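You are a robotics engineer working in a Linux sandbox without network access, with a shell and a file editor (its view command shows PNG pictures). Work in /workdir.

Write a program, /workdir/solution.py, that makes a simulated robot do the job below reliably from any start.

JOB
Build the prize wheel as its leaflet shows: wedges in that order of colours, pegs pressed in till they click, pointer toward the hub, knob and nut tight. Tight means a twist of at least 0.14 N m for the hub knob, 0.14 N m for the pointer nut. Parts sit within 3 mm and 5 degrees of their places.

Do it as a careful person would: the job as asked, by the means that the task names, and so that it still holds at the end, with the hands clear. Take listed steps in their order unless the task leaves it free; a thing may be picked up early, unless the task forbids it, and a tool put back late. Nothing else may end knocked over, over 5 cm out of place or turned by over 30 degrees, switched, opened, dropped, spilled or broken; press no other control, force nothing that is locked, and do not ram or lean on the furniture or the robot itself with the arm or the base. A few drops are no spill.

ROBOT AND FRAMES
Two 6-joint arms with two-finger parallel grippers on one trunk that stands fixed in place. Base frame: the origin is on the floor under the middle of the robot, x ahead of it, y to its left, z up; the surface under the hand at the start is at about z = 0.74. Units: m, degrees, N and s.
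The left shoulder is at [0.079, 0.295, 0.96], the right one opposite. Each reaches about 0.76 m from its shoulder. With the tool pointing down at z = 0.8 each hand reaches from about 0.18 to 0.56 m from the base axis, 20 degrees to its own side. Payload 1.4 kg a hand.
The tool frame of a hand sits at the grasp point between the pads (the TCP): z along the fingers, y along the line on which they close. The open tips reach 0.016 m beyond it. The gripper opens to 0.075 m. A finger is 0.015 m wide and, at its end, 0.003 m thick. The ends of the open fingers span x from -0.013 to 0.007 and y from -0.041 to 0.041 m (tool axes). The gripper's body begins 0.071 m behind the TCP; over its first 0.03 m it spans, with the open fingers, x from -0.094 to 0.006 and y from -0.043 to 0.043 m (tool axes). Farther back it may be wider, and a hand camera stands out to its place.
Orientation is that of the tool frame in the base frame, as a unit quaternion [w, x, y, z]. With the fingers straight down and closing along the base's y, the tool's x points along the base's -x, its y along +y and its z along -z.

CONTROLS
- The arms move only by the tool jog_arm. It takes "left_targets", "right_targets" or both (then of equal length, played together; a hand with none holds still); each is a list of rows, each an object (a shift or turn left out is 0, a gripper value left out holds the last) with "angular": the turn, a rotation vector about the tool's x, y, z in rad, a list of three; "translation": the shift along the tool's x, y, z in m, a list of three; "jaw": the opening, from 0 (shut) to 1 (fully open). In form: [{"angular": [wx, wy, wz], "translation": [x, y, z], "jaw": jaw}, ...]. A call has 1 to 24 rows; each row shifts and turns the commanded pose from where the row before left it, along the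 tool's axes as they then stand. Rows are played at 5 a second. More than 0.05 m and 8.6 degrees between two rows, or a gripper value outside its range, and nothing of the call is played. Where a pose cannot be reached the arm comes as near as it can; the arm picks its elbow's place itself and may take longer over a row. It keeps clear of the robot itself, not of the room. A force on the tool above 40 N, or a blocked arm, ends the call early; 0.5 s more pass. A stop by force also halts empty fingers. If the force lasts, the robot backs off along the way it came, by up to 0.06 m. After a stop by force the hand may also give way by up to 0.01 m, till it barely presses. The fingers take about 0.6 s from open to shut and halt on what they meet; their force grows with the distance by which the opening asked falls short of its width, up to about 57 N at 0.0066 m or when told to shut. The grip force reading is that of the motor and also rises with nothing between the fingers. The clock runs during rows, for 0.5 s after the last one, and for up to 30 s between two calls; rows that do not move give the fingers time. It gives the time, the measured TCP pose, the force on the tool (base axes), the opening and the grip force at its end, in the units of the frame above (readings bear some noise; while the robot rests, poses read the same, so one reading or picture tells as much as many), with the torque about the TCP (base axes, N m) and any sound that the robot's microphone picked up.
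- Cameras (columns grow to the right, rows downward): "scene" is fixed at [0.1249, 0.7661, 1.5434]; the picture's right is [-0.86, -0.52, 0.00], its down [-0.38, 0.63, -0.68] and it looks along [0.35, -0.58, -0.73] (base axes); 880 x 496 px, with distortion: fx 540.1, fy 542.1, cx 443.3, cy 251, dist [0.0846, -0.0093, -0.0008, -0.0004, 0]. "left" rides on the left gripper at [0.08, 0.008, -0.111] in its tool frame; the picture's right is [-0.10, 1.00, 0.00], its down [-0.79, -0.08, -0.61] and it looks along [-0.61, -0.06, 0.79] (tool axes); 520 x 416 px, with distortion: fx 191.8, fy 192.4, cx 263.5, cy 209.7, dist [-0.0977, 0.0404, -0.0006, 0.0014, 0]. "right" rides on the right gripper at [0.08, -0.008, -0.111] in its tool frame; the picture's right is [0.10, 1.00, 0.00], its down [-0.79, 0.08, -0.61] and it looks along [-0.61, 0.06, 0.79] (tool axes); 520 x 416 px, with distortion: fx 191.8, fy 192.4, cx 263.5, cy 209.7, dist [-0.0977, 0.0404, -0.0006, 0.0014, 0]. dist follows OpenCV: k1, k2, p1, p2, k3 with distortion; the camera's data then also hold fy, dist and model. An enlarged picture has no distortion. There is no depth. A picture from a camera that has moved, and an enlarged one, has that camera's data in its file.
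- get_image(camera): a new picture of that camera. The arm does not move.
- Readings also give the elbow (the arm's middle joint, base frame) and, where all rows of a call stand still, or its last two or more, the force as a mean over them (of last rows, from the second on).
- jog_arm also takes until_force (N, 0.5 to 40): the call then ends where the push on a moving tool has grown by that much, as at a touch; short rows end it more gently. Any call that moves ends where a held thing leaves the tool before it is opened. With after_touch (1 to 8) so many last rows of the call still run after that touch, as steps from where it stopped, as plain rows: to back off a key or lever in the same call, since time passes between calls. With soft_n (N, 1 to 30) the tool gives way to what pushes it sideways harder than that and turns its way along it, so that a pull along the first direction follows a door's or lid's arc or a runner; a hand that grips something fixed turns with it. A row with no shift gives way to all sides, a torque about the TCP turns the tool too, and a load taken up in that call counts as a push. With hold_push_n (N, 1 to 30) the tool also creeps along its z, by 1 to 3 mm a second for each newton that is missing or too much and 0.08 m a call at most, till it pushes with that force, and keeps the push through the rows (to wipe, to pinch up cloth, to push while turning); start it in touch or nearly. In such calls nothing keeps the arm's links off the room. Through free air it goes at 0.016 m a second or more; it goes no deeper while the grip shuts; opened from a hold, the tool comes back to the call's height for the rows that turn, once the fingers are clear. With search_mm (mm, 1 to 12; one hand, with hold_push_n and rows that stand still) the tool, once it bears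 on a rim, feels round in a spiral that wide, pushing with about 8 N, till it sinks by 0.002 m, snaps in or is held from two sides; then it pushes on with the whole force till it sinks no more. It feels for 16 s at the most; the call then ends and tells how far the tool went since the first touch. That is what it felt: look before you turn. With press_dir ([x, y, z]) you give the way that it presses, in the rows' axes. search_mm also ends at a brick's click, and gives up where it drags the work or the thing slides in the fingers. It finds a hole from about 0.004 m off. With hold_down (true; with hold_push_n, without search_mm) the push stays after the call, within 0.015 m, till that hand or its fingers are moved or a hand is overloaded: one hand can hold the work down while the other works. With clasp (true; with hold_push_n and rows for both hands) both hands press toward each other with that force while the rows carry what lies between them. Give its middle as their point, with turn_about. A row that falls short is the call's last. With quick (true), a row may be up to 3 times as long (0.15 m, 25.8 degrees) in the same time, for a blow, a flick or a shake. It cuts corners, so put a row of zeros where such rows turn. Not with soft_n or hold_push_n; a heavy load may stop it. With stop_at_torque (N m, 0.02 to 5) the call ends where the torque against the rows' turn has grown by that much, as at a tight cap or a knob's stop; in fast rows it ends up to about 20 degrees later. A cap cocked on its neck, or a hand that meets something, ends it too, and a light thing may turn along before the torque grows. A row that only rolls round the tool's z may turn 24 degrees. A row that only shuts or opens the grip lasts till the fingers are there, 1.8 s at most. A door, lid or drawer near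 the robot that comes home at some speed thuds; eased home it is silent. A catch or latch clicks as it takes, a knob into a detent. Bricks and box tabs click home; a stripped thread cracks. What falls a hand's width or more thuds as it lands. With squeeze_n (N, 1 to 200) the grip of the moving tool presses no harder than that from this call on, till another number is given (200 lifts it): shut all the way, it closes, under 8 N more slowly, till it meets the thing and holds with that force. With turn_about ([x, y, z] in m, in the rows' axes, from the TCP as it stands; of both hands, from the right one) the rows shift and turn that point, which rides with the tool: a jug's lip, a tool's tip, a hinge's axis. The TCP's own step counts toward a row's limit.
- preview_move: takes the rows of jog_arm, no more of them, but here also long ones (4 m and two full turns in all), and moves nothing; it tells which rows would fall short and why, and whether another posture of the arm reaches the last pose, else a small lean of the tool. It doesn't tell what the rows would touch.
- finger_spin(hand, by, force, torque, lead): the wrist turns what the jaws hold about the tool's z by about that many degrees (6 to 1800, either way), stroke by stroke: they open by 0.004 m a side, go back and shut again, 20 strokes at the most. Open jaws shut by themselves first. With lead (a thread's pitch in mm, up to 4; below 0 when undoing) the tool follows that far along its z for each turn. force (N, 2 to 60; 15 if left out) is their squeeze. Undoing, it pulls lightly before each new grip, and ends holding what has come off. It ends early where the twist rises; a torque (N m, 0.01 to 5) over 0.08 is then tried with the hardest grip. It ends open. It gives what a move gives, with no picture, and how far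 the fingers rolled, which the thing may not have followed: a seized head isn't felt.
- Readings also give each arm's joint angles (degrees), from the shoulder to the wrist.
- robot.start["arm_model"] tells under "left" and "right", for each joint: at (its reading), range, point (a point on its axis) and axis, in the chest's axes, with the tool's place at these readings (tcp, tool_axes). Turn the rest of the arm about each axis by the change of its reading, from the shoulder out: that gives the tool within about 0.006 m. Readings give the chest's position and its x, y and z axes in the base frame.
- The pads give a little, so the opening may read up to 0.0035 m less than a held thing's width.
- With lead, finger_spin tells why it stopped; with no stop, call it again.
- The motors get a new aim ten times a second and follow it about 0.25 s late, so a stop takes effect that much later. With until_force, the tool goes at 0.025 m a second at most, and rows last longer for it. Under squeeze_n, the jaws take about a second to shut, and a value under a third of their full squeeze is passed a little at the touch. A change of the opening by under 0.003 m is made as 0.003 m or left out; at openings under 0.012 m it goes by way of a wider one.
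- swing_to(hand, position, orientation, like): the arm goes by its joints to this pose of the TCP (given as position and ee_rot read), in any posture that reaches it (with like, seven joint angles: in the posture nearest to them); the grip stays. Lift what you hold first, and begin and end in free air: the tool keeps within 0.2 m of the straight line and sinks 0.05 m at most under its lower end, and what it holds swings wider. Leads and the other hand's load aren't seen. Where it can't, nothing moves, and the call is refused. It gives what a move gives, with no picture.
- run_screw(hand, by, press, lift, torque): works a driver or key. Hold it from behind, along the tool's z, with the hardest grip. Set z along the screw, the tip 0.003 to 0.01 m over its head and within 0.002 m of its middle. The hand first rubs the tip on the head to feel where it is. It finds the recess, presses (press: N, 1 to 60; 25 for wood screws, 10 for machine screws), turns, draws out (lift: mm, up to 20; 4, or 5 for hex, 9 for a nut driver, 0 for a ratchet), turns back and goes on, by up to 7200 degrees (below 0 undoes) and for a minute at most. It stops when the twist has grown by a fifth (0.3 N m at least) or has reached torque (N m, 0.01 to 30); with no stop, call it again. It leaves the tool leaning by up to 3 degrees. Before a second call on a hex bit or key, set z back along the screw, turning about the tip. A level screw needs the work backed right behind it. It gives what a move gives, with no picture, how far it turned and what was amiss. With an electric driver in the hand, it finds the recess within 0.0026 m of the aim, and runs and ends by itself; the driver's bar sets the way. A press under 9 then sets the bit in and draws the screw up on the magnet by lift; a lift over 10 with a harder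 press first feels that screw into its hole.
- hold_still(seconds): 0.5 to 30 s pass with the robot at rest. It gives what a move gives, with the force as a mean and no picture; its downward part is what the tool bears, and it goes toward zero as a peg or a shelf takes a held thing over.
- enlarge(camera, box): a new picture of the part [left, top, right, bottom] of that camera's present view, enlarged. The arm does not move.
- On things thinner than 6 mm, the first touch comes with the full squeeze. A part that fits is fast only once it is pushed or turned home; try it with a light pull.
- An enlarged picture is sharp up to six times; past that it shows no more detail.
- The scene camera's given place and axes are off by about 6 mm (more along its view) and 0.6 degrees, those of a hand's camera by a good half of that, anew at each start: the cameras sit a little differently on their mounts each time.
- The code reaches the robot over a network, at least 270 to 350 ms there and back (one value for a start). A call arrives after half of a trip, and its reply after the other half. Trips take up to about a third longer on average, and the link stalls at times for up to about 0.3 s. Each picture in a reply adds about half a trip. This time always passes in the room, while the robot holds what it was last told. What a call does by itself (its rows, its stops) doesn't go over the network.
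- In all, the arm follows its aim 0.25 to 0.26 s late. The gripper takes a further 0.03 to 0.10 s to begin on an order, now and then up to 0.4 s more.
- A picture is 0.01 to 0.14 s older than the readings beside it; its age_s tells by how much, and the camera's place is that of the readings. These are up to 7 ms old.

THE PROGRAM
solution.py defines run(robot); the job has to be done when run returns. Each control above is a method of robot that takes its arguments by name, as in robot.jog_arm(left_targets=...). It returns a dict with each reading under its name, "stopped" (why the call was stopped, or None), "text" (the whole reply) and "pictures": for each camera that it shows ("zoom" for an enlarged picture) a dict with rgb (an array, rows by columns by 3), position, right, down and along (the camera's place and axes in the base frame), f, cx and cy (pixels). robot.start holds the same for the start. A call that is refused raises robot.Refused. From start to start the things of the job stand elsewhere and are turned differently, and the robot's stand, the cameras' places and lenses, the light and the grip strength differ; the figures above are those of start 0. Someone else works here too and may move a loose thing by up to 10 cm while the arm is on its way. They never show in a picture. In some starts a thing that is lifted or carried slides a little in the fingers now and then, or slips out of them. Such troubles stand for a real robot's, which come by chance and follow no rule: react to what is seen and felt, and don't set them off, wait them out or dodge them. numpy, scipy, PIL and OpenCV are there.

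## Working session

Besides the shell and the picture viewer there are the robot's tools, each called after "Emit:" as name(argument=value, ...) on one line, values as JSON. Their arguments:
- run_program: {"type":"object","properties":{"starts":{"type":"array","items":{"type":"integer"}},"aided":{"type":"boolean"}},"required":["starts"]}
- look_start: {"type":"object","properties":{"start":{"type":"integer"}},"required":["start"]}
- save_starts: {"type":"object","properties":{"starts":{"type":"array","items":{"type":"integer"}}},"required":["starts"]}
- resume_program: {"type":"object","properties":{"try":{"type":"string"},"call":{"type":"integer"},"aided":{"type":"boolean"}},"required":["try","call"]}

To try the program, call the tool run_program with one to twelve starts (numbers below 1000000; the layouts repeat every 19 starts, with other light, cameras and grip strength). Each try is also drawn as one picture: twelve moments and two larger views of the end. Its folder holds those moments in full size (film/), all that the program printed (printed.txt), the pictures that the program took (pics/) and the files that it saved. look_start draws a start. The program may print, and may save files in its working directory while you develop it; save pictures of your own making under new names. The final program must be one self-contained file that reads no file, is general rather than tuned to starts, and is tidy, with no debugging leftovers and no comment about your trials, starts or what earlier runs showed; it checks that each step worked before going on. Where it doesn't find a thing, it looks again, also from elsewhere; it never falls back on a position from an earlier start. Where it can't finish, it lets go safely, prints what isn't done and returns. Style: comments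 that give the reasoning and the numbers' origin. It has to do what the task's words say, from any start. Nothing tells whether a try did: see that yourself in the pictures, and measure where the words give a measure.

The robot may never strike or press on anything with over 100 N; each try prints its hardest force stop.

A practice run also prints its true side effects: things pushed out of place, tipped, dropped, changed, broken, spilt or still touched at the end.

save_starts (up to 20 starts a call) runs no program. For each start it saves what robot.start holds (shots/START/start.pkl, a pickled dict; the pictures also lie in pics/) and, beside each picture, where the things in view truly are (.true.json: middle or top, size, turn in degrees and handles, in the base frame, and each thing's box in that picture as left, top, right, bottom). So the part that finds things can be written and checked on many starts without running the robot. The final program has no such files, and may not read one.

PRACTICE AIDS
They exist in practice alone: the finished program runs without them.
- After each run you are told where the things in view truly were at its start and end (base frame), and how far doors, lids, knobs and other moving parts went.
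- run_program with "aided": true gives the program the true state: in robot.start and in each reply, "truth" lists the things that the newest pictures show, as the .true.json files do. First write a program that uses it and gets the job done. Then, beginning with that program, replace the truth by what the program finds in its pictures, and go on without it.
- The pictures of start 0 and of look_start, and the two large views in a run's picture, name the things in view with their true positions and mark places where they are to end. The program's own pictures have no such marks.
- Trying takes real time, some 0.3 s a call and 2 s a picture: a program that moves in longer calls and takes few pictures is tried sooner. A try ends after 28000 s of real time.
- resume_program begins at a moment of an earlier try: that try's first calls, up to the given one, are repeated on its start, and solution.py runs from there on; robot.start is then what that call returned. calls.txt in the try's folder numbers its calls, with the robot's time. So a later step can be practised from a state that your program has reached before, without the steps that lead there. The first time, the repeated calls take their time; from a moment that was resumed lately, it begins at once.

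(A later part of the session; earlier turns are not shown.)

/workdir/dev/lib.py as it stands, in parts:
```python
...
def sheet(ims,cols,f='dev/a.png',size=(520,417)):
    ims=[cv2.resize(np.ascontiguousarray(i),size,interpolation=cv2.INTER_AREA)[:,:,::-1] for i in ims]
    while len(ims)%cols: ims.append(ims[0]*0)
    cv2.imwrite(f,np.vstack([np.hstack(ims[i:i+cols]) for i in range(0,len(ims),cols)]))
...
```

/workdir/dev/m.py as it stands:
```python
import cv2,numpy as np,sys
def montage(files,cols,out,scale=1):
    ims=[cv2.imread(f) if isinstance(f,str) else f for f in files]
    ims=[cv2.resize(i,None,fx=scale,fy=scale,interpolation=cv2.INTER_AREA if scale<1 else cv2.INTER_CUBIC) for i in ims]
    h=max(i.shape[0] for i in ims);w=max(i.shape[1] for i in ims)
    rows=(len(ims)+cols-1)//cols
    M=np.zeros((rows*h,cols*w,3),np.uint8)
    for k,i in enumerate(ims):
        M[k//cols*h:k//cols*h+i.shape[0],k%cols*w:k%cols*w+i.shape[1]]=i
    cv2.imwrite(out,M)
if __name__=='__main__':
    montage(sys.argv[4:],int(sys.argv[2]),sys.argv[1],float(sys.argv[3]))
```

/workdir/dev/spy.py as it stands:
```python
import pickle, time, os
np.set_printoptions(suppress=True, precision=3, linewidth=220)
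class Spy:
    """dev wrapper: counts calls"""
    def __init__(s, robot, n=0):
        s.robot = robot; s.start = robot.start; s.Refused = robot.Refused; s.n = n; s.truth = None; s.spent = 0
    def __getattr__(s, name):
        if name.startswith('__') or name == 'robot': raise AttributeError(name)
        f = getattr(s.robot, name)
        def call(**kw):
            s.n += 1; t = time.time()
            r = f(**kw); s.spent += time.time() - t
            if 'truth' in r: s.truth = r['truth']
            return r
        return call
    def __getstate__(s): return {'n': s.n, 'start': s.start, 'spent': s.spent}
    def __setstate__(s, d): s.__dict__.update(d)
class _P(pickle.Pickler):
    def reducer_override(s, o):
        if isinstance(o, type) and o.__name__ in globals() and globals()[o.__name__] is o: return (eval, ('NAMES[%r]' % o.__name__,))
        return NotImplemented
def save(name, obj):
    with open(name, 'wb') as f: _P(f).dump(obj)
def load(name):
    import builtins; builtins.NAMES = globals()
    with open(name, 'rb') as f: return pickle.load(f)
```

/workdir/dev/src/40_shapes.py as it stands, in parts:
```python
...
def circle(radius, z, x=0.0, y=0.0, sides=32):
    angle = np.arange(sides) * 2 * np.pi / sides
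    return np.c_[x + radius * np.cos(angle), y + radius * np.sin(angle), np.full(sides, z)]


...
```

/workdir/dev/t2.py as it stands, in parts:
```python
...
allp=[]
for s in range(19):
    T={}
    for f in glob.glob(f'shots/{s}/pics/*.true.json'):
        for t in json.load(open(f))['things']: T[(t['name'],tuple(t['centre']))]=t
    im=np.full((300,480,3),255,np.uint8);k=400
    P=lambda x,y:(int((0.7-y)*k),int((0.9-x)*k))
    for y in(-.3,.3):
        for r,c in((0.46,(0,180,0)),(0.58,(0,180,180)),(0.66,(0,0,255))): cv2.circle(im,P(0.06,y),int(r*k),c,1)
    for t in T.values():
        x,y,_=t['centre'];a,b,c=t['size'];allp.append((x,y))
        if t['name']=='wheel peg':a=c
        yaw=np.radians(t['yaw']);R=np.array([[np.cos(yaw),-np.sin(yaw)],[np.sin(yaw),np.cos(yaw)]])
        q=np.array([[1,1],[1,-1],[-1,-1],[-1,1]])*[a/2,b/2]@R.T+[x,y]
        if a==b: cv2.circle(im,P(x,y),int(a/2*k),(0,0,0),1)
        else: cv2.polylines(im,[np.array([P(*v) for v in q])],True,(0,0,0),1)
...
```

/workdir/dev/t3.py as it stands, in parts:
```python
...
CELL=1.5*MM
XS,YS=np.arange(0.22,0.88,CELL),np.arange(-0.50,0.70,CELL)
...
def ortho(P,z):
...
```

View /workdir/dev/a.png

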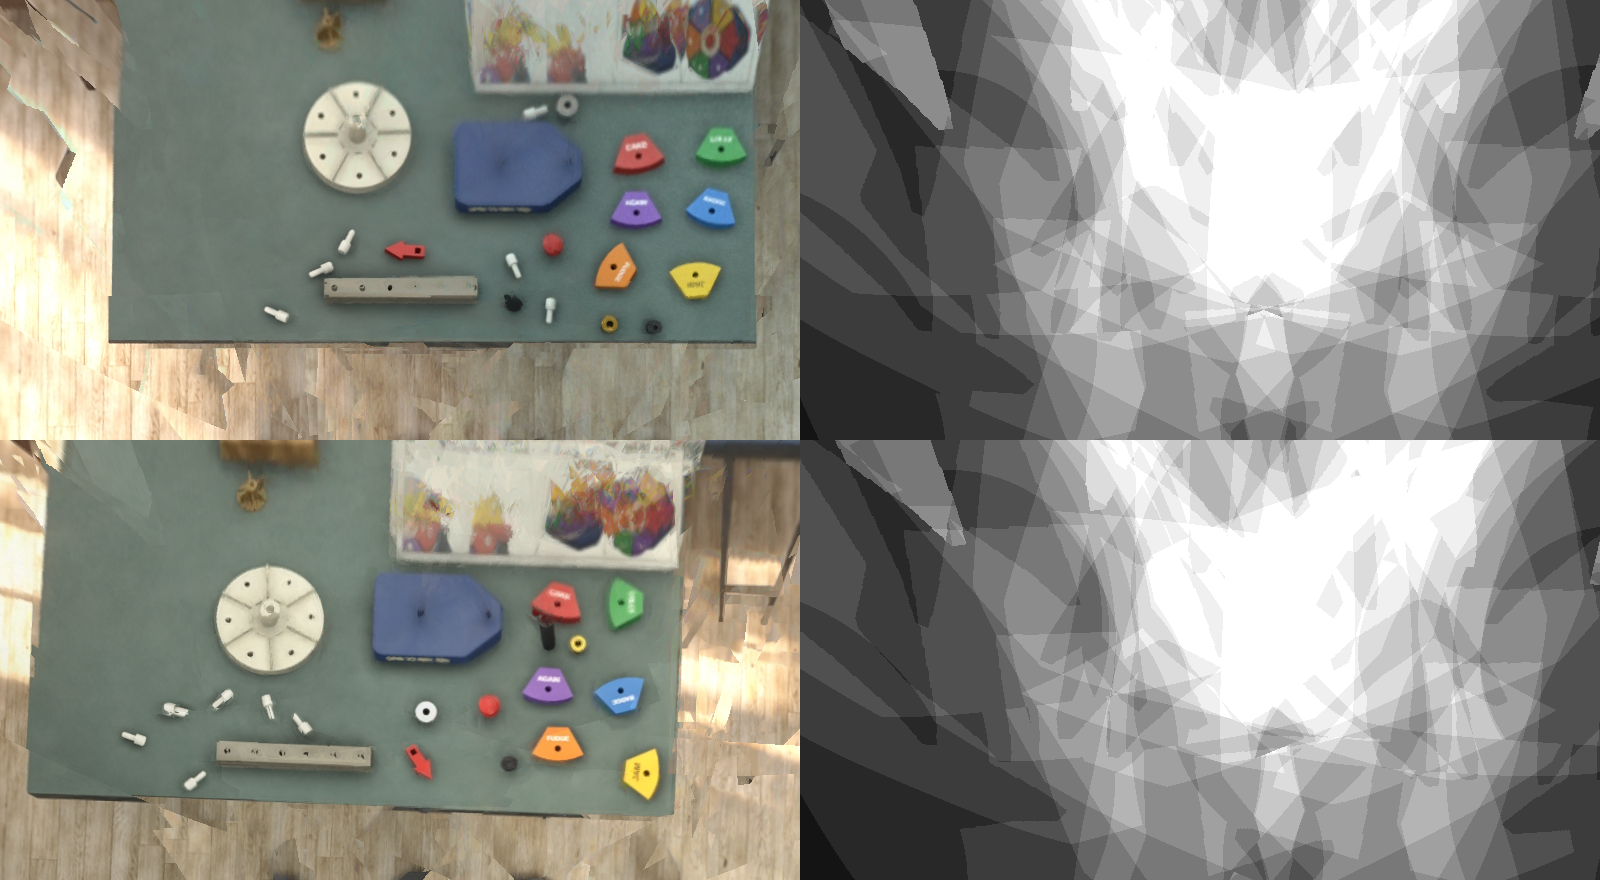

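Emit:
run_program(starts=[0,3,4,5,6,7,8,10,11,12,13,14])

```text
start 0: the program ran to its end; ended at 96 s after 55 calls; force stops 0; side effects: none; picture: runs/015_start0/film.png
truly, at the start (base frame, m): wheel stand middle [0.615, 0.122, 0.79], turned -89.0 degrees; thrust bearing middle [0.506, 0.328, 0.746], turned -123.0 degrees; wheel disc middle [0.657, 0.386, 0.756], turned -152.0 degrees; prize wedge middle [0.662, -0.039, 0.746], turned -179.0 degrees; prize wedge middle [0.52, -0.148, 0.746], turned -115.0 degrees; prize wedge middle [0.452, 0.054, 0.746], turned -35.0 degrees; prize wedge middle [0.432, -0.082, 0.746], turned -177.0 degrees; prize wedge middle [0.641, -0.137, 0.746], turned 179.0 degrees; prize wedge middle [0.565, -0.049, 0.746], turned -171.0 degrees; hub collar middle [0.456, 0.169, 0.745], turned -123.0 degrees; pointer post middle [0.409, 0.138, 0.77], turned 172.0 degrees; pointer middle [0.471, 0.41, 0.745], turned 97.0 degrees; wheel peg middle [0.369, 0.309, 0.747], turned 176.0 degrees; wheel peg middle [0.45, 0.299, 0.747], turned 175.0 degrees; wheel peg middle [0.41, 0.507, 0.747], turned 173.0 degrees; wheel peg middle [0.481, 0.553, 0.747], turned 124.0 degrees
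truly, at the end (base frame, m): wheel stand middle [0.615, 0.122, 0.79], turned -89.0 degrees; thrust bearing middle [0.506, 0.328, 0.746], turned -123.0 degrees; wheel disc middle [0.657, 0.386, 0.756], turned -152.0 degrees; prize wedge middle [0.662, -0.039, 0.746], turned -179.0 degrees; prize wedge middle [0.52, -0.148, 0.746], turned -115.0 degrees; prize wedge middle [0.452, 0.054, 0.746], turned -35.0 degrees; prize wedge middle [0.432, -0.082, 0.746], turned -177.0 degrees; prize wedge middle [0.641, -0.137, 0.746], turned 179.0 degrees; prize wedge middle [0.565, -0.049, 0.746], turned -171.0 degrees; hub collar middle [0.456, 0.169, 0.745], turned -123.0 degrees; pointer post middle [0.409, 0.138, 0.77], turned 172.0 degrees; pointer middle [0.471, 0.41, 0.745], turned 97.0 degrees; wheel peg middle [0.45, 0.299, 0.747], turned 175.0 degrees; wheel peg middle [0.41, 0.507, 0.747], turned 173.0 degrees; wheel peg middle [0.481, 0.553, 0.747], turned 124.0 degrees; wheel peg middle [0.542, 0.244, 0.747], turned 97.0 degrees
survey 83.91364097595215
0.23562204561190953 97.92138266563416 55

start 3: the program ran to its end; ended at 98 s after 55 calls; force stops 0; side effects: none; picture: runs/015_start3/film.png
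truly, at the start (base frame, m): wheel stand middle [0.559, -0.034, 0.79], turned -89.0 degrees; thrust bearing middle [0.681, 0.072, 0.746], turned -123.0 degrees; wheel disc middle [0.559, 0.238, 0.756], turned 23.0 degrees; prize wedge middle [0.556, -0.192, 0.746], turned -171.0 degrees; prize wedge middle [0.319, -0.357, 0.746], turned 40.0 degrees; prize wedge middle [0.471, -0.286, 0.746], turned 179.0 degrees; prize wedge middle [0.328, -0.247, 0.746], turned -135.0 degrees; prize wedge middle [0.585, -0.324, 0.746], turned -154.0 degrees; prize wedge middle [0.373, -0.085, 0.746], turned -177.0 degrees; hub collar middle [0.602, 0.101, 0.745], turned 141.0 degrees; pointer post middle [0.487, -0.215, 0.77], turned 158.0 degrees; pointer middle [0.371, 0.367, 0.745], turned -90.0 degrees; wheel peg middle [0.423, 0.021, 0.747], turned -75.0 degrees; wheel peg middle [0.418, 0.208, 0.747], turned 36.0 degrees; wheel peg middle [0.455, 0.016, 0.747], turned -75.0 degrees; wheel peg middle [0.43, 0.102, 0.747], turned -147.0 degrees
truly, at the end (base frame, m): wheel stand middle [0.559, -0.034, 0.79], turned -89.0 degrees; thrust bearing middle [0.681, 0.072, 0.746], turned -123.0 degrees; wheel disc middle [0.559, 0.238, 0.756], turned 23.0 degrees; prize wedge middle [0.556, -0.192, 0.746], turned -171.0 degrees; prize wedge middle [0.319, -0.357, 0.746], turned 40.0 degrees; prize wedge middle [0.471, -0.286, 0.746], turned 179.0 degrees; prize wedge middle [0.328, -0.247, 0.746], turned -135.0 degrees; prize wedge middle [0.585, -0.324, 0.746], turned -154.0 degrees; prize wedge middle [0.373, -0.085, 0.746], turned -177.0 degrees; hub collar middle [0.602, 0.101, 0.745], turned 141.0 degrees; pointer post middle [0.487, -0.215, 0.77], turned 158.0 degrees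; pointer middle [0.371, 0.367, 0.745], turned -90.0 degrees; wheel peg middle [0.423, 0.021, 0.747], turned -75.0 degrees; wheel peg middle [0.418, 0.208, 0.747], turned 36.0 degrees; wheel peg middle [0.455, 0.016, 0.747], turned -75.0 degrees; wheel peg middle [0.43, 0.102, 0.747], turned -147.0 degrees
survey 76.97360801696777
0.23394784154729958 86.45092391967773 55

start 4: the program ran to its end; ended at 95 s after 55 calls; force stops 0; side effects: none; picture: runs/015_start4/film.png
truly, at the start (base frame, m): wheel stand middle [0.605, 0.057, 0.79], turned -85.0 degrees; thrust bearing middle [0.465, 0.01, 0.746], turned -13.0 degrees; wheel disc middle [0.621, 0.339, 0.756], turned -1.0 degrees; prize wedge middle [0.596, -0.14, 0.746], turned -18.0 degrees; prize wedge middle [0.379, -0.238, 0.746], turned 88.0 degrees; prize wedge middle [0.495, -0.23, 0.746], turned -173.0 degrees; prize wedge middle [0.395, -0.138, 0.746], turned -20.0 degrees; prize wedge middle [0.629, -0.24, 0.746], turned -121.0 degrees; prize wedge middle [0.495, -0.129, 0.746], turned -1.0 degrees; hub collar middle [0.472, 0.383, 0.745], turned 142.0 degrees; pointer post middle [0.451, 0.06, 0.77], turned -120.0 degrees; pointer middle [0.491, 0.265, 0.745], turned 70.0 degrees; wheel peg middle [0.571, 0.46, 0.747], turned -166.0 degrees; wheel peg middle [0.413, 0.124, 0.747], turned -137.0 degrees; wheel peg middle [0.594, 0.211, 0.747], turned -171.0 degrees; wheel peg middle [0.548, 0.193, 0.747], turned -161.0 degrees
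truly, at the end (base frame, m): wheel stand middle [0.605, 0.057, 0.79], turned -85.0 degrees; thrust bearing middle [0.465, 0.01, 0.746], turned -13.0 degrees; wheel disc middle [0.621, 0.339, 0.756], turned -1.0 degrees; prize wedge middle [0.596, -0.14, 0.746], turned -18.0 degrees; prize wedge middle [0.379, -0.238, 0.746], turned 88.0 degrees; prize wedge middle [0.495, -0.23, 0.746], turned -173.0 degrees; prize wedge middle [0.395, -0.138, 0.746], turned -20.0 degrees; prize wedge middle [0.629, -0.24, 0.746], turned -121.0 degrees; prize wedge middle [0.495, -0.129, 0.746], turned -1.0 degrees; hub collar middle [0.472, 0.383, 0.745], turned 142.0 degrees; pointer post middle [0.451, 0.06, 0.77], turned -120.0 degrees; pointer middle [0.491, 0.265, 0.745], turned 70.0 degrees; wheel peg middle [0.571, 0.46, 0.747], turned -166.0 degrees; wheel peg middle [0.413, 0.124, 0.747], turned -137.0 degrees; wheel peg middle [0.594, 0.211, 0.747], turned -171.0 degrees; wheel peg middle [0.548, 0.193, 0.747], turned -161.0 degrees
survey 74.25816297531128
0.21939412953041101 85.54520058631897 55

start 5: the program ran to its end; ended at 98 s after 55 calls; force stops 0; side effects: none; picture: runs/015_start5/film.png
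truly, at the start (base frame, m): wheel stand middle [0.64, -0.081, 0.79], turned -90.0 degrees; thrust bearing middle [0.531, 0.0, 0.746], turned -94.0 degrees; wheel disc middle [0.658, 0.14, 0.756], turned 106.0 degrees; prize wedge middle [0.682, -0.263, 0.746], turned -69.0 degrees; prize wedge middle [0.47, -0.378, 0.746], turned 171.0 degrees; prize wedge middle [0.604, -0.372, 0.746], turned -173.0 degrees; prize wedge middle [0.411, -0.273, 0.746], turned 34.0 degrees; prize wedge middle [0.689, -0.364, 0.746], turned 86.0 degrees; prize wedge middle [0.582, -0.244, 0.746], turned 178.0 degrees; hub collar middle [0.513, -0.131, 0.745], turned 37.0 degrees; pointer post middle [0.561, 0.327, 0.77], turned -81.0 degrees; pointer middle [0.496, 0.291, 0.745], turned 76.0 degrees; wheel peg middle [0.44, 0.328, 0.747], turned 126.0 degrees; wheel peg middle [0.48, -0.012, 0.747], turned 172.0 degrees; wheel peg middle [0.516, 0.095, 0.747], turned 40.0 degrees; wheel peg middle [0.539, -0.057, 0.747], turned -180.0 degrees
truly, at the end (base frame, m): wheel stand middle [0.64, -0.081, 0.79], turned -90.0 degrees; thrust bearing middle [0.531, 0.0, 0.746], turned -94.0 degrees; wheel disc middle [0.658, 0.14, 0.756], turned 106.0 degrees; prize wedge middle [0.682, -0.263, 0.746], turned -69.0 degrees; prize wedge middle [0.47, -0.378, 0.746], turned 171.0 degrees; prize wedge middle [0.604, -0.372, 0.746], turned -173.0 degrees; prize wedge middle [0.411, -0.273, 0.746], turned 34.0 degrees; prize wedge middle [0.689, -0.364, 0.746], turned 86.0 degrees; prize wedge middle [0.582, -0.244, 0.746], turned 178.0 degrees; hub collar middle [0.513, -0.131, 0.745], turned 37.0 degrees; pointer post middle [0.561, 0.327, 0.77], turned -81.0 degrees; pointer middle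 [0.496, 0.291, 0.745], turned 76.0 degrees; wheel peg middle [0.44, 0.328, 0.747], turned 126.0 degrees; wheel peg middle [0.48, -0.012, 0.747], turned 172.0 degrees; wheel peg middle [0.516, 0.095, 0.747], turned 40.0 degrees; wheel peg middle [0.539, -0.057, 0.747], turned -180.0 degrees
survey 73.58183884620667
0.232136674500529 84.34012079238892 55

start 6: the program ran to its end; ended at 101 s after 55 calls; force stops 0; side effects: none; picture: runs/015_start6/film.png
truly, at the start (base frame, m): wheel stand middle [0.54, 0.019, 0.79], turned -90.0 degrees; thrust bearing middle [0.422, -0.026, 0.746], turned 65.0 degrees; wheel disc middle [0.599, 0.372, 0.756], turned 118.0 degrees; prize wedge middle [0.623, -0.134, 0.746], turned 176.0 degrees; prize wedge middle [0.376, -0.274, 0.746], turned -171.0 degrees; prize wedge middle [0.496, -0.262, 0.746], turned -170.0 degrees; prize wedge middle [0.392, -0.133, 0.746], turned 174.0 degrees; prize wedge middle [0.591, -0.267, 0.746], turned 59.0 degrees; prize wedge middle [0.526, -0.153, 0.746], turned 172.0 degrees; hub collar middle [0.433, 0.04, 0.745], turned 31.0 degrees; pointer post middle [0.631, 0.101, 0.77], turned -177.0 degrees; pointer middle [0.439, 0.248, 0.745], turned 154.0 degrees; wheel peg middle [0.328, 0.084, 0.747], turned 104.0 degrees; wheel peg middle [0.463, 0.165, 0.747], turned 172.0 degrees; wheel peg middle [0.637, 0.183, 0.747], turned -159.0 degrees; wheel peg middle [0.353, 0.011, 0.747], turned -129.0 degrees
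truly, at the end (base frame, m): wheel stand middle [0.54, 0.019, 0.79], turned -90.0 degrees; thrust bearing middle [0.422, -0.026, 0.746], turned 65.0 degrees; wheel disc middle [0.599, 0.372, 0.756], turned 118.0 degrees; prize wedge middle [0.623, -0.134, 0.746], turned 176.0 degrees; prize wedge middle [0.376, -0.274, 0.746], turned -171.0 degrees; prize wedge middle [0.496, -0.262, 0.746], turned -170.0 degrees; prize wedge middle [0.392, -0.133, 0.746], turned 174.0 degrees; prize wedge middle [0.591, -0.267, 0.746], turned 59.0 degrees; prize wedge middle [0.526, -0.153, 0.746], turned 172.0 degrees; hub collar middle [0.433, 0.04, 0.745], turned 31.0 degrees; pointer post middle [0.631, 0.101, 0.77], turned -177.0 degrees; pointer middle [0.439, 0.248, 0.745], turned 154.0 degrees; wheel peg middle [0.328, 0.084, 0.747], turned 104.0 degrees; wheel peg middle [0.463, 0.165, 0.747], turned 172.0 degrees; wheel peg middle [0.637, 0.183, 0.747], turned -159.0 degrees; wheel peg middle [0.353, 0.011, 0.747], turned -129.0 degrees
survey 84.15290856361389
0.22593064263419887 97.94007968902588 55

start 7: the program ran to its end; ended at 94 s after 55 calls; force stops 0; side effects: none; picture: runs/015_start7/film.png
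truly, at the start (base frame, m): wheel stand middle [0.562, -0.034, 0.79], turned -95.0 degrees; thrust bearing middle [0.328, -0.053, 0.746], turned 117.0 degrees; wheel disc middle [0.6, 0.289, 0.756], turned 12.0 degrees; prize wedge middle [0.594, -0.234, 0.746], turned -76.0 degrees; prize wedge middle [0.376, -0.319, 0.746], turned 178.0 degrees; prize wedge middle [0.466, -0.336, 0.746], turned 122.0 degrees; prize wedge middle [0.396, -0.204, 0.746], turned 166.0 degrees; prize wedge middle [0.582, -0.336, 0.746], turned 19.0 degrees; prize wedge middle [0.479, -0.22, 0.746], turned 170.0 degrees; hub collar middle [0.304, 0.098, 0.745], turned 153.0 degrees; pointer post middle [0.425, -0.054, 0.77], turned 55.0 degrees; pointer middle [0.406, 0.142, 0.745], turned -83.0 degrees; wheel peg middle [0.317, 0.015, 0.747], turned -70.0 degrees; wheel peg middle [0.307, 0.171, 0.747], turned 163.0 degrees; wheel peg middle [0.419, 0.266, 0.747], turned -160.0 degrees; wheel peg middle [0.471, 0.294, 0.747], turned 162.0 degrees
truly, at the end (base frame, m): wheel stand middle [0.562, -0.034, 0.79], turned -95.0 degrees; thrust bearing middle [0.328, -0.053, 0.746], turned 117.0 degrees; wheel disc middle [0.6, 0.289, 0.756], turned 12.0 degrees; prize wedge middle [0.594, -0.234, 0.746], turned -76.0 degrees; prize wedge middle [0.376, -0.319, 0.746], turned 178.0 degrees; prize wedge middle [0.466, -0.336, 0.746], turned 122.0 degrees; prize wedge middle [0.396, -0.204, 0.746], turned 166.0 degrees; prize wedge middle [0.582, -0.336, 0.746], turned 19.0 degrees; prize wedge middle [0.479, -0.22, 0.746], turned 170.0 degrees; hub collar middle [0.304, 0.098, 0.745], turned 153.0 degrees; pointer post middle [0.425, -0.054, 0.77], turned 55.0 degrees; pointer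 middle [0.406, 0.142, 0.745], turned -83.0 degrees; wheel peg middle [0.317, 0.015, 0.747], turned -70.0 degrees; wheel peg middle [0.307, 0.171, 0.747], turned 163.0 degrees; wheel peg middle [0.419, 0.266, 0.747], turned -160.0 degrees; wheel peg middle [0.471, 0.294, 0.747], turned 162.0 degrees
survey 82.04829740524292
0.2275758624234787 93.99036192893982 55

start 8: the program ran to its end; ended at 100 s after 55 calls; force stops 0; side effects: none; picture: runs/015_start8/film.png
truly, at the start (base frame, m): wheel stand middle [0.63, -0.036, 0.79], turned -89.0 degrees; thrust bearing middle [0.416, -0.073, 0.746], turned 168.0 degrees; wheel disc middle [0.66, 0.227, 0.756], turned 127.0 degrees; prize wedge middle [0.715, -0.208, 0.746], turned 176.0 degrees; prize wedge middle [0.468, -0.296, 0.746], turned 176.0 degrees; prize wedge middle [0.559, -0.347, 0.746], turned -41.0 degrees; prize wedge middle [0.445, -0.179, 0.746], turned -178.0 degrees; prize wedge middle [0.668, -0.34, 0.746], turned -173.0 degrees; prize wedge middle [0.575, -0.23, 0.746], turned 17.0 degrees; hub collar middle [0.524, -0.13, 0.745], turned -5.0 degrees; pointer post middle [0.507, 0.312, 0.77], turned 154.0 degrees; pointer middle [0.485, 0.015, 0.745], turned -15.0 degrees; wheel peg middle [0.544, 0.434, 0.747], turned -171.0 degrees; wheel peg middle [0.507, 0.067, 0.747], turned 170.0 degrees; wheel peg middle [0.479, -0.078, 0.747], turned -164.0 degrees; wheel peg middle [0.478, 0.356, 0.747], turned 72.0 degrees
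truly, at the end (base frame, m): wheel stand middle [0.63, -0.036, 0.79], turned -89.0 degrees; thrust bearing middle [0.416, -0.073, 0.746], turned 168.0 degrees; wheel disc middle [0.66, 0.227, 0.756], turned 127.0 degrees; prize wedge middle [0.715, -0.208, 0.746], turned 176.0 degrees; prize wedge middle [0.468, -0.296, 0.746], turned 176.0 degrees; prize wedge middle [0.559, -0.347, 0.746], turned -41.0 degrees; prize wedge middle [0.445, -0.179, 0.746], turned -178.0 degrees; prize wedge middle [0.668, -0.34, 0.746], turned -173.0 degrees; prize wedge middle [0.575, -0.23, 0.746], turned 17.0 degrees; hub collar middle [0.524, -0.13, 0.745], turned -5.0 degrees; pointer post middle [0.507, 0.312, 0.77], turned 154.0 degrees; pointer middle [0.485, 0.015, 0.745], turned -15.0 degrees; wheel peg middle [0.544, 0.434, 0.747], turned -171.0 degrees; wheel peg middle [0.507, 0.067, 0.747], turned 170.0 degrees; wheel peg middle [0.479, -0.078, 0.747], turned -164.0 degrees; wheel peg middle [0.478, 0.356, 0.747], turned 72.0 degrees
survey 82.3077142238617
0.22903774337704366 96.8768253326416 55

start 10: the program ran to its end; ended at 95 s after 55 calls; force stops 0; side effects: none; picture: runs/015_start10/film.png
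truly, at the start (base frame, m): wheel stand middle [0.629, 0.036, 0.79], turned -95.0 degrees; thrust bearing middle [0.372, -0.001, 0.746], turned -28.0 degrees; wheel disc middle [0.617, 0.313, 0.756], turned -88.0 degrees; prize wedge middle [0.634, -0.192, 0.746], turned -95.0 degrees; prize wedge middle [0.406, -0.257, 0.746], turned -165.0 degrees; prize wedge middle [0.556, -0.306, 0.746], turned 18.0 degrees; prize wedge middle [0.449, -0.053, 0.746], turned -24.0 degrees; prize wedge middle [0.652, -0.285, 0.746], turned -26.0 degrees; prize wedge middle [0.448, -0.154, 0.746], turned -76.0 degrees; hub collar middle [0.519, -0.032, 0.745], turned -157.0 degrees; pointer post middle [0.502, 0.284, 0.77], turned 72.0 degrees; pointer middle [0.473, 0.454, 0.745], turned 23.0 degrees; wheel peg middle [0.435, 0.017, 0.747], turned 89.0 degrees; wheel peg middle [0.455, 0.302, 0.747], turned 23.0 degrees; wheel peg middle [0.498, 0.235, 0.747], turned 163.0 degrees; wheel peg middle [0.401, 0.404, 0.747], turned 125.0 degrees
truly, at the end (base frame, m): wheel stand middle [0.629, 0.036, 0.79], turned -95.0 degrees; thrust bearing middle [0.372, -0.001, 0.746], turned -28.0 degrees; wheel disc middle [0.617, 0.313, 0.756], turned -88.0 degrees; prize wedge middle [0.634, -0.192, 0.746], turned -95.0 degrees; prize wedge middle [0.406, -0.257, 0.746], turned -165.0 degrees; prize wedge middle [0.556, -0.306, 0.746], turned 18.0 degrees; prize wedge middle [0.449, -0.053, 0.746], turned -24.0 degrees; prize wedge middle [0.652, -0.285, 0.746], turned -26.0 degrees; prize wedge middle [0.448, -0.154, 0.746], turned -76.0 degrees; hub collar middle [0.519, -0.032, 0.745], turned -157.0 degrees; pointer post middle [0.502, 0.284, 0.77], turned 72.0 degrees; pointer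 middle [0.473, 0.454, 0.745], turned 23.0 degrees; wheel peg middle [0.435, 0.017, 0.747], turned 89.0 degrees; wheel peg middle [0.455, 0.302, 0.747], turned 23.0 degrees; wheel peg middle [0.498, 0.235, 0.747], turned 163.0 degrees; wheel peg middle [0.401, 0.404, 0.747], turned 125.0 degrees
survey 82.63734412193298
0.226172423311085 96.56595611572266 55

start 11: the program ran to its end; ended at 95 s after 55 calls; force stops 0; side effects: none; picture: runs/015_start11/film.png
truly, at the start (base frame, m): wheel stand middle [0.54, 0.019, 0.79], turned -90.0 degrees; thrust bearing middle [0.358, -0.038, 0.746], turned 42.0 degrees; wheel disc middle [0.605, 0.284, 0.756], turned -118.0 degrees; prize wedge middle [0.565, -0.156, 0.746], turned 86.0 degrees; prize wedge middle [0.368, -0.252, 0.746], turned -89.0 degrees; prize wedge middle [0.462, -0.273, 0.746], turned 87.0 degrees; prize wedge middle [0.362, -0.162, 0.746], turned 28.0 degrees; prize wedge middle [0.611, -0.286, 0.746], turned -93.0 degrees; prize wedge middle [0.471, -0.183, 0.746], turned 158.0 degrees; hub collar middle [0.38, 0.031, 0.745], turned 137.0 degrees; pointer post middle [0.629, -0.01, 0.77], turned 79.0 degrees; pointer middle [0.375, 0.458, 0.745], turned 75.0 degrees; wheel peg middle [0.432, 0.128, 0.747], turned -177.0 degrees; wheel peg middle [0.376, 0.122, 0.762], turned -78.0 degrees; wheel peg middle [0.661, 0.125, 0.747], turned -97.0 degrees; wheel peg middle [0.415, -0.05, 0.747], turned -125.0 degrees
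truly, at the end (base frame, m): wheel stand middle [0.54, 0.019, 0.79], turned -90.0 degrees; thrust bearing middle [0.358, -0.038, 0.746], turned 42.0 degrees; wheel disc middle [0.605, 0.284, 0.756], turned -118.0 degrees; prize wedge middle [0.565, -0.156, 0.746], turned 86.0 degrees; prize wedge middle [0.368, -0.252, 0.746], turned -89.0 degrees; prize wedge middle [0.462, -0.273, 0.746], turned 87.0 degrees; prize wedge middle [0.362, -0.162, 0.746], turned 28.0 degrees; prize wedge middle [0.611, -0.286, 0.746], turned -93.0 degrees; prize wedge middle [0.471, -0.183, 0.746], turned 158.0 degrees; hub collar middle [0.38, 0.031, 0.745], turned 137.0 degrees; pointer post middle [0.629, -0.01, 0.77], turned 79.0 degrees; pointer middle [0.375, 0.458, 0.745], turned 75.0 degrees; wheel peg middle [0.432, 0.128, 0.747], turned -177.0 degrees; wheel peg middle [0.376, 0.122, 0.762], turned -78.0 degrees; wheel peg middle [0.661, 0.125, 0.747], turned -97.0 degrees; wheel peg middle [0.415, -0.05, 0.747], turned -125.0 degrees
survey 74.73637223243713
0.2200575056641315 86.2094738483429 55

start 12: the program ran to its end; ended at 100 s after 55 calls; force stops 0; side effects: none; picture: runs/015_start12/film.png
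truly, at the start (base frame, m): wheel stand middle [0.541, -0.02, 0.79], turned -84.0 degrees; thrust bearing middle [0.309, -0.269, 0.746], turned 50.0 degrees; wheel disc middle [0.514, 0.2, 0.756], turned -160.0 degrees; prize wedge middle [0.579, -0.185, 0.746], turned 44.0 degrees; prize wedge middle [0.377, -0.32, 0.746], turned 177.0 degrees; prize wedge middle [0.49, -0.346, 0.746], turned 67.0 degrees; prize wedge middle [0.41, -0.155, 0.746], turned -177.0 degrees; prize wedge middle [0.589, -0.299, 0.746], turned 179.0 degrees; prize wedge middle [0.471, -0.245, 0.746], turned 96.0 degrees; hub collar middle [0.354, -0.013, 0.745], turned -143.0 degrees; pointer post middle [0.66, 0.163, 0.77], turned 171.0 degrees; pointer middle [0.423, 0.401, 0.745], turned -18.0 degrees; wheel peg middle [0.39, 0.337, 0.747], turned 97.0 degrees; wheel peg middle [0.42, 0.256, 0.747], turned 148.0 degrees; wheel peg middle [0.321, 0.235, 0.747], turned 44.0 degrees; wheel peg middle [0.432, -0.015, 0.747], turned -129.0 degrees
truly, at the end (base frame, m): wheel stand middle [0.541, -0.02, 0.79], turned -84.0 degrees; thrust bearing middle [0.309, -0.269, 0.746], turned 50.0 degrees; wheel disc middle [0.514, 0.2, 0.756], turned -160.0 degrees; prize wedge middle [0.579, -0.185, 0.746], turned 44.0 degrees; prize wedge middle [0.377, -0.32, 0.746], turned 177.0 degrees; prize wedge middle [0.49, -0.346, 0.746], turned 67.0 degrees; prize wedge middle [0.41, -0.155, 0.746], turned -177.0 degrees; prize wedge middle [0.589, -0.299, 0.746], turned 179.0 degrees; prize wedge middle [0.471, -0.245, 0.746], turned 96.0 degrees; hub collar middle [0.354, -0.013, 0.745], turned -143.0 degrees; pointer post middle [0.66, 0.163, 0.77], turned 171.0 degrees; pointer middle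 [0.423, 0.401, 0.745], turned -18.0 degrees; wheel peg middle [0.39, 0.337, 0.747], turned 97.0 degrees; wheel peg middle [0.42, 0.256, 0.747], turned 148.0 degrees; wheel peg middle [0.321, 0.235, 0.747], turned 44.0 degrees; wheel peg middle [0.432, -0.015, 0.747], turned -129.0 degrees
survey 83.7425765991211
0.20785194983348804 97.55275988578796 55

start 13: the program ran to its end; ended at 99 s after 55 calls; force stops 0; side effects: none; picture: runs/015_start13/film.png
truly, at the start (base frame, m): wheel stand middle [0.575, 0.033, 0.79], turned -81.0 degrees; thrust bearing middle [0.301, 0.241, 0.746], turned -14.0 degrees; wheel disc middle [0.556, 0.354, 0.756], turned 21.0 degrees; prize wedge middle [0.576, -0.137, 0.746], turned -179.0 degrees; prize wedge middle [0.327, -0.256, 0.746], turned 28.0 degrees; prize wedge middle [0.451, -0.274, 0.746], turned -77.0 degrees; prize wedge middle [0.383, -0.126, 0.746], turned 179.0 degrees; prize wedge middle [0.557, -0.254, 0.746], turned -21.0 degrees; prize wedge middle [0.474, -0.133, 0.746], turned 127.0 degrees; hub collar middle [0.391, 0.05, 0.745], turned 166.0 degrees; pointer post middle [0.406, 0.258, 0.77], turned 133.0 degrees; pointer middle [0.446, 0.145, 0.745], turned -9.0 degrees; wheel peg middle [0.396, 0.357, 0.747], turned 93.0 degrees; wheel peg middle [0.397, 0.438, 0.747], turned 133.0 degrees; wheel peg middle [0.375, 0.391, 0.747], turned 83.0 degrees; wheel peg middle [0.306, 0.161, 0.747], turned -126.0 degrees
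truly, at the end (base frame, m): wheel stand middle [0.575, 0.033, 0.79], turned -81.0 degrees; thrust bearing middle [0.301, 0.241, 0.746], turned -14.0 degrees; wheel disc middle [0.556, 0.354, 0.756], turned 21.0 degrees; prize wedge middle [0.576, -0.137, 0.746], turned -179.0 degrees; prize wedge middle [0.327, -0.256, 0.746], turned 28.0 degrees; prize wedge middle [0.451, -0.274, 0.746], turned -77.0 degrees; prize wedge middle [0.383, -0.126, 0.746], turned 179.0 degrees; prize wedge middle [0.557, -0.254, 0.746], turned -21.0 degrees; prize wedge middle [0.474, -0.133, 0.746], turned 127.0 degrees; hub collar middle [0.391, 0.05, 0.745], turned 166.0 degrees; pointer post middle [0.406, 0.258, 0.77], turned 133.0 degrees; pointer middle [0.446, 0.145, 0.745], turned -9.0 degrees; wheel peg middle [0.306, 0.161, 0.747], turned -126.0 degrees; wheel peg middle [0.536, 0.189, 0.747], turned 107.0 degrees; hub knob middle [0.385, -0.052, 0.754], turned 13.0 degrees; pointer nut middle [0.467, 0.007, 0.749], turned 62.0 degrees
survey 86.10151624679565
0.20890420106170224 97.58355140686035 55

start 14: the program ran to its end; ended at 94 s after 55 calls; force stops 0; side effects: none; picture: runs/015_start14/film.png
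truly, at the start (base frame, m): wheel stand middle [0.6, 0.119, 0.79], turned -88.0 degrees; thrust bearing middle [0.415, 0.029, 0.746], turned -84.0 degrees; wheel disc middle [0.639, 0.411, 0.756], turned 62.0 degrees; prize wedge middle [0.631, -0.087, 0.746], turned -150.0 degrees; prize wedge middle [0.414, -0.188, 0.746], turned 164.0 degrees; prize wedge middle [0.521, -0.178, 0.746], turned -173.0 degrees; prize wedge middle [0.438, -0.062, 0.746], turned -172.0 degrees; prize wedge middle [0.61, -0.192, 0.746], turned -80.0 degrees; prize wedge middle [0.543, -0.045, 0.746], turned -180.0 degrees; hub collar middle [0.452, 0.214, 0.745], turned -108.0 degrees; pointer post middle [0.432, 0.143, 0.77], turned -76.0 degrees; pointer middle [0.447, 0.576, 0.745], turned 93.0 degrees; wheel peg middle [0.591, 0.256, 0.747], turned -149.0 degrees; wheel peg middle [0.493, 0.152, 0.747], turned 145.0 degrees; wheel peg middle [0.469, 0.32, 0.747], turned -134.0 degrees; wheel peg middle [0.371, 0.494, 0.747], turned 101.0 degrees
truly, at the end (base frame, m): wheel stand middle [0.6, 0.119, 0.79], turned -88.0 degrees; thrust bearing middle [0.415, 0.029, 0.746], turned -84.0 degrees; wheel disc middle [0.639, 0.411, 0.756], turned 62.0 degrees; prize wedge middle [0.631, -0.087, 0.746], turned -150.0 degrees; prize wedge middle [0.414, -0.188, 0.746], turned 164.0 degrees; prize wedge middle [0.521, -0.178, 0.746], turned -173.0 degrees; prize wedge middle [0.438, -0.062, 0.746], turned -172.0 degrees; prize wedge middle [0.61, -0.192, 0.746], turned -80.0 degrees; prize wedge middle [0.543, -0.045, 0.746], turned -180.0 degrees; hub collar middle [0.452, 0.214, 0.745], turned -108.0 degrees; pointer post middle [0.432, 0.143, 0.77], turned -76.0 degrees;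 pointer middle [0.447, 0.576, 0.745], turned 93.0 degrees; wheel peg middle [0.591, 0.256, 0.747], turned -149.0 degrees; wheel peg middle [0.493, 0.152, 0.747], turned 145.0 degrees; wheel peg middle [0.469, 0.32, 0.747], turned -134.0 degrees; wheel peg middle [0.371, 0.494, 0.747], turned 101.0 degrees
survey 82.76213479042053
0.23037994681968238 96.54946231842041 55
```

Emit:
run_program(starts=[15,17,18])

```text
start 15: the program ran to its end; ended at 97 s after 55 calls; force stops 0; side effects: none; picture: runs/016_start15/film.png
truly, at the start (base frame, m): wheel stand middle [0.54, -0.031, 0.79], turned -90.0 degrees; thrust bearing middle [0.439, 0.289, 0.746], turned 142.0 degrees; wheel disc middle [0.575, 0.18, 0.756], turned -86.0 degrees; prize wedge middle [0.582, -0.201, 0.746], turned 78.0 degrees; prize wedge middle [0.388, -0.306, 0.746], turned 34.0 degrees; prize wedge middle [0.489, -0.321, 0.746], turned -179.0 degrees; prize wedge middle [0.384, -0.188, 0.746], turned -165.0 degrees; prize wedge middle [0.581, -0.309, 0.746], turned 114.0 degrees; prize wedge middle [0.484, -0.213, 0.746], turned 11.0 degrees; hub collar middle [0.395, -0.008, 0.745], turned -114.0 degrees; pointer post middle [0.437, 0.087, 0.77], turned -29.0 degrees; pointer middle [0.44, 0.221, 0.745], turned 3.0 degrees; wheel peg middle [0.401, 0.136, 0.747], turned 107.0 degrees; wheel peg middle [0.571, 0.34, 0.747], turned 115.0 degrees; wheel peg middle [0.334, 0.036, 0.747], turned 0.0 degrees; wheel peg middle [0.309, -0.04, 0.747], turned -60.0 degrees
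truly, at the end (base frame, m): wheel stand middle [0.54, -0.031, 0.79], turned -90.0 degrees; thrust bearing middle [0.439, 0.289, 0.746], turned 142.0 degrees; wheel disc middle [0.575, 0.18, 0.756], turned -86.0 degrees; prize wedge middle [0.582, -0.201, 0.746], turned 78.0 degrees; prize wedge middle [0.388, -0.306, 0.746], turned 34.0 degrees; prize wedge middle [0.489, -0.321, 0.746], turned -179.0 degrees; prize wedge middle [0.384, -0.188, 0.746], turned -165.0 degrees; prize wedge middle [0.581, -0.309, 0.746], turned 114.0 degrees; prize wedge middle [0.484, -0.213, 0.746], turned 11.0 degrees; hub collar middle [0.395, -0.008, 0.745], turned -114.0 degrees; pointer post middle [0.437, 0.087, 0.77], turned -29.0 degrees; pointer middle [0.44, 0.221, 0.745], turned 3.0 degrees; wheel peg middle [0.401, 0.136, 0.747], turned 107.0 degrees; wheel peg middle [0.571, 0.34, 0.747], turned 115.0 degrees; wheel peg middle [0.334, 0.036, 0.747], turned 0.0 degrees; wheel peg middle [0.309, -0.04, 0.747], turned -60.0 degrees
survey 68.05364751815796
0.22276773179898726 76.7395076751709 55

start 17: the program ran to its end; ended at 102 s after 55 calls; force stops 0; side effects: none; picture: runs/016_start17/film.png
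truly, at the start (base frame, m): wheel stand middle [0.611, 0.039, 0.79], turned -86.0 degrees; thrust bearing middle [0.374, -0.107, 0.746], turned 113.0 degrees; wheel disc middle [0.621, 0.305, 0.756], turned -114.0 degrees; prize wedge middle [0.617, -0.166, 0.746], turned 15.0 degrees; prize wedge middle [0.385, -0.265, 0.746], turned 138.0 degrees; prize wedge middle [0.496, -0.233, 0.746], turned -98.0 degrees; prize wedge middle [0.488, -0.302, 0.746], turned 92.0 degrees; prize wedge middle [0.655, -0.255, 0.746], turned 88.0 degrees; prize wedge middle [0.525, -0.15, 0.746], turned 178.0 degrees; hub collar middle [0.45, -0.13, 0.745], turned -31.0 degrees; pointer post middle [0.418, 0.047, 0.77], turned 85.0 degrees; pointer middle [0.494, 0.123, 0.745], turned -162.0 degrees; wheel peg middle [0.474, 0.344, 0.747], turned 145.0 degrees; wheel peg middle [0.483, 0.194, 0.747], turned 87.0 degrees; wheel peg middle [0.474, 0.057, 0.747], turned 0.0 degrees; wheel peg middle [0.391, -0.051, 0.747], turned -87.0 degrees
truly, at the end (base frame, m): wheel stand middle [0.611, 0.039, 0.79], turned -86.0 degrees; thrust bearing middle [0.374, -0.107, 0.746], turned 113.0 degrees; wheel disc middle [0.621, 0.305, 0.756], turned -114.0 degrees; prize wedge middle [0.617, -0.166, 0.746], turned 15.0 degrees; prize wedge middle [0.385, -0.265, 0.746], turned 138.0 degrees; prize wedge middle [0.496, -0.233, 0.746], turned -98.0 degrees; prize wedge middle [0.488, -0.302, 0.746], turned 92.0 degrees; prize wedge middle [0.655, -0.255, 0.746], turned 88.0 degrees; prize wedge middle [0.525, -0.15, 0.746], turned 178.0 degrees; hub collar middle [0.45, -0.13, 0.745], turned -31.0 degrees; pointer post middle [0.418, 0.047, 0.77], turned 85.0 degrees; pointer middle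 [0.494, 0.123, 0.745], turned -162.0 degrees; wheel peg middle [0.474, 0.344, 0.747], turned 145.0 degrees; wheel peg middle [0.483, 0.194, 0.747], turned 87.0 degrees; wheel peg middle [0.474, 0.057, 0.747], turned 0.0 degrees; wheel peg middle [0.391, -0.051, 0.747], turned -87.0 degrees
survey 68.75131368637085
0.23441318890638374 77.32249569892883 55

start 18: the program ran to its end; ended at 97 s after 55 calls; force stops 0; side effects: none; picture: runs/016_start18/film.png
truly, at the start (base frame, m): wheel stand middle [0.614, 0.007, 0.79], turned -91.0 degrees; thrust bearing middle [0.509, 0.302, 0.746], turned 119.0 degrees; wheel disc middle [0.692, 0.263, 0.756], turned -146.0 degrees; prize wedge middle [0.678, -0.156, 0.746], turned -170.0 degrees; prize wedge middle [0.469, -0.271, 0.746], turned 173.0 degrees; prize wedge middle [0.602, -0.263, 0.746], turned 73.0 degrees; prize wedge middle [0.441, -0.131, 0.746], turned -109.0 degrees; prize wedge middle [0.691, -0.262, 0.746], turned 179.0 degrees; prize wedge middle [0.548, -0.168, 0.746], turned -166.0 degrees; hub collar middle [0.495, 0.05, 0.745], turned -3.0 degrees; pointer post middle [0.62, -0.194, 0.77], turned -9.0 degrees; pointer middle [0.539, 0.234, 0.745], turned -94.0 degrees; wheel peg middle [0.496, 0.376, 0.747], turned 39.0 degrees; wheel peg middle [0.489, 0.105, 0.747], turned -52.0 degrees; wheel peg middle [0.505, -0.028, 0.747], turned -158.0 degrees; wheel peg middle [0.413, 0.076, 0.747], turned 165.0 degrees
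truly, at the end (base frame, m): wheel stand middle [0.614, 0.007, 0.79], turned -91.0 degrees; thrust bearing middle [0.509, 0.302, 0.746], turned 119.0 degrees; wheel disc middle [0.692, 0.263, 0.756], turned -146.0 degrees; prize wedge middle [0.678, -0.156, 0.746], turned -170.0 degrees; prize wedge middle [0.469, -0.271, 0.746], turned 173.0 degrees; prize wedge middle [0.602, -0.263, 0.746], turned 73.0 degrees; prize wedge middle [0.441, -0.131, 0.746], turned -109.0 degrees; prize wedge middle [0.691, -0.262, 0.746], turned 179.0 degrees; prize wedge middle [0.548, -0.168, 0.746], turned -166.0 degrees; hub collar middle [0.495, 0.05, 0.745], turned -3.0 degrees; pointer post middle [0.62, -0.194, 0.77], turned -9.0 degrees; pointer middle [0.539, 0.234, 0.745], turned -94.0 degrees; wheel peg middle [0.496, 0.376, 0.747], turned 39.0 degrees; wheel peg middle [0.489, 0.105, 0.747], turned -52.0 degrees; wheel peg middle [0.505, -0.028, 0.747], turned -158.0 degrees; wheel peg middle [0.413, 0.076, 0.747], turned 165.0 degrees
survey 67.17817091941833
0.22806000917729402 75.29776310920715 55
```

```bash
cd /workdir && cat >> dev/lib.py <<'E'
def survey_of(s): return load(glob.glob(f'/workdir/runs/01[456]_start{s}/survey.pkl')[0])
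def truth_of(s):
    t=json.load(open(f'/workdir/shots/{s}/pics/000_scene.true.json'))['things']
    for c in('left','right'):
        t+=[o for o in json.load(open(f'/workdir/shots/{s}/pics/000_{c}.true.json'))['things'] if all(o['centre']!=u['centre'] for u in t)]
    return t
E
python3 - <<'E'
s=open('dev/t3.py').read()
s=s[:s.index('I=[]')]+'''I=[]
for s in range(19):
  r,arms,P=survey_of(s)
  C,W=ortho(P,0.748)
  out=np.zeros(C.shape[1:],np.uint8)
  for c in range(3):
    o=np.argsort(C[...,c],0);cw=np.cumsum(np.take_along_axis(W,o,0),0);k=(cw<cw[-1]/2).sum(0)
    out[...,c]=np.take_along_axis(np.take_along_axis(C[...,c],o,0),k[None],0)[0]*(cw[-1]>0)
  im=out[::-1,::-1].copy()
  for y in(.3,-.3): cv2.circle(im,(int((YS[-1]-y)/CELL),int((XS[-1]-.06)/CELL)),int(.47/CELL),(255,255,0),1)
  cv2.putText(im,str(s),(10,80),0,1.2,(255,0,0),3)
  I+=[im[40:-15]]
sheet(I,3,size=(660,318))
'''
open('dev/t3.py','w').write(s)
E
python3 dev/t3.py
```

```text
(no output)
```

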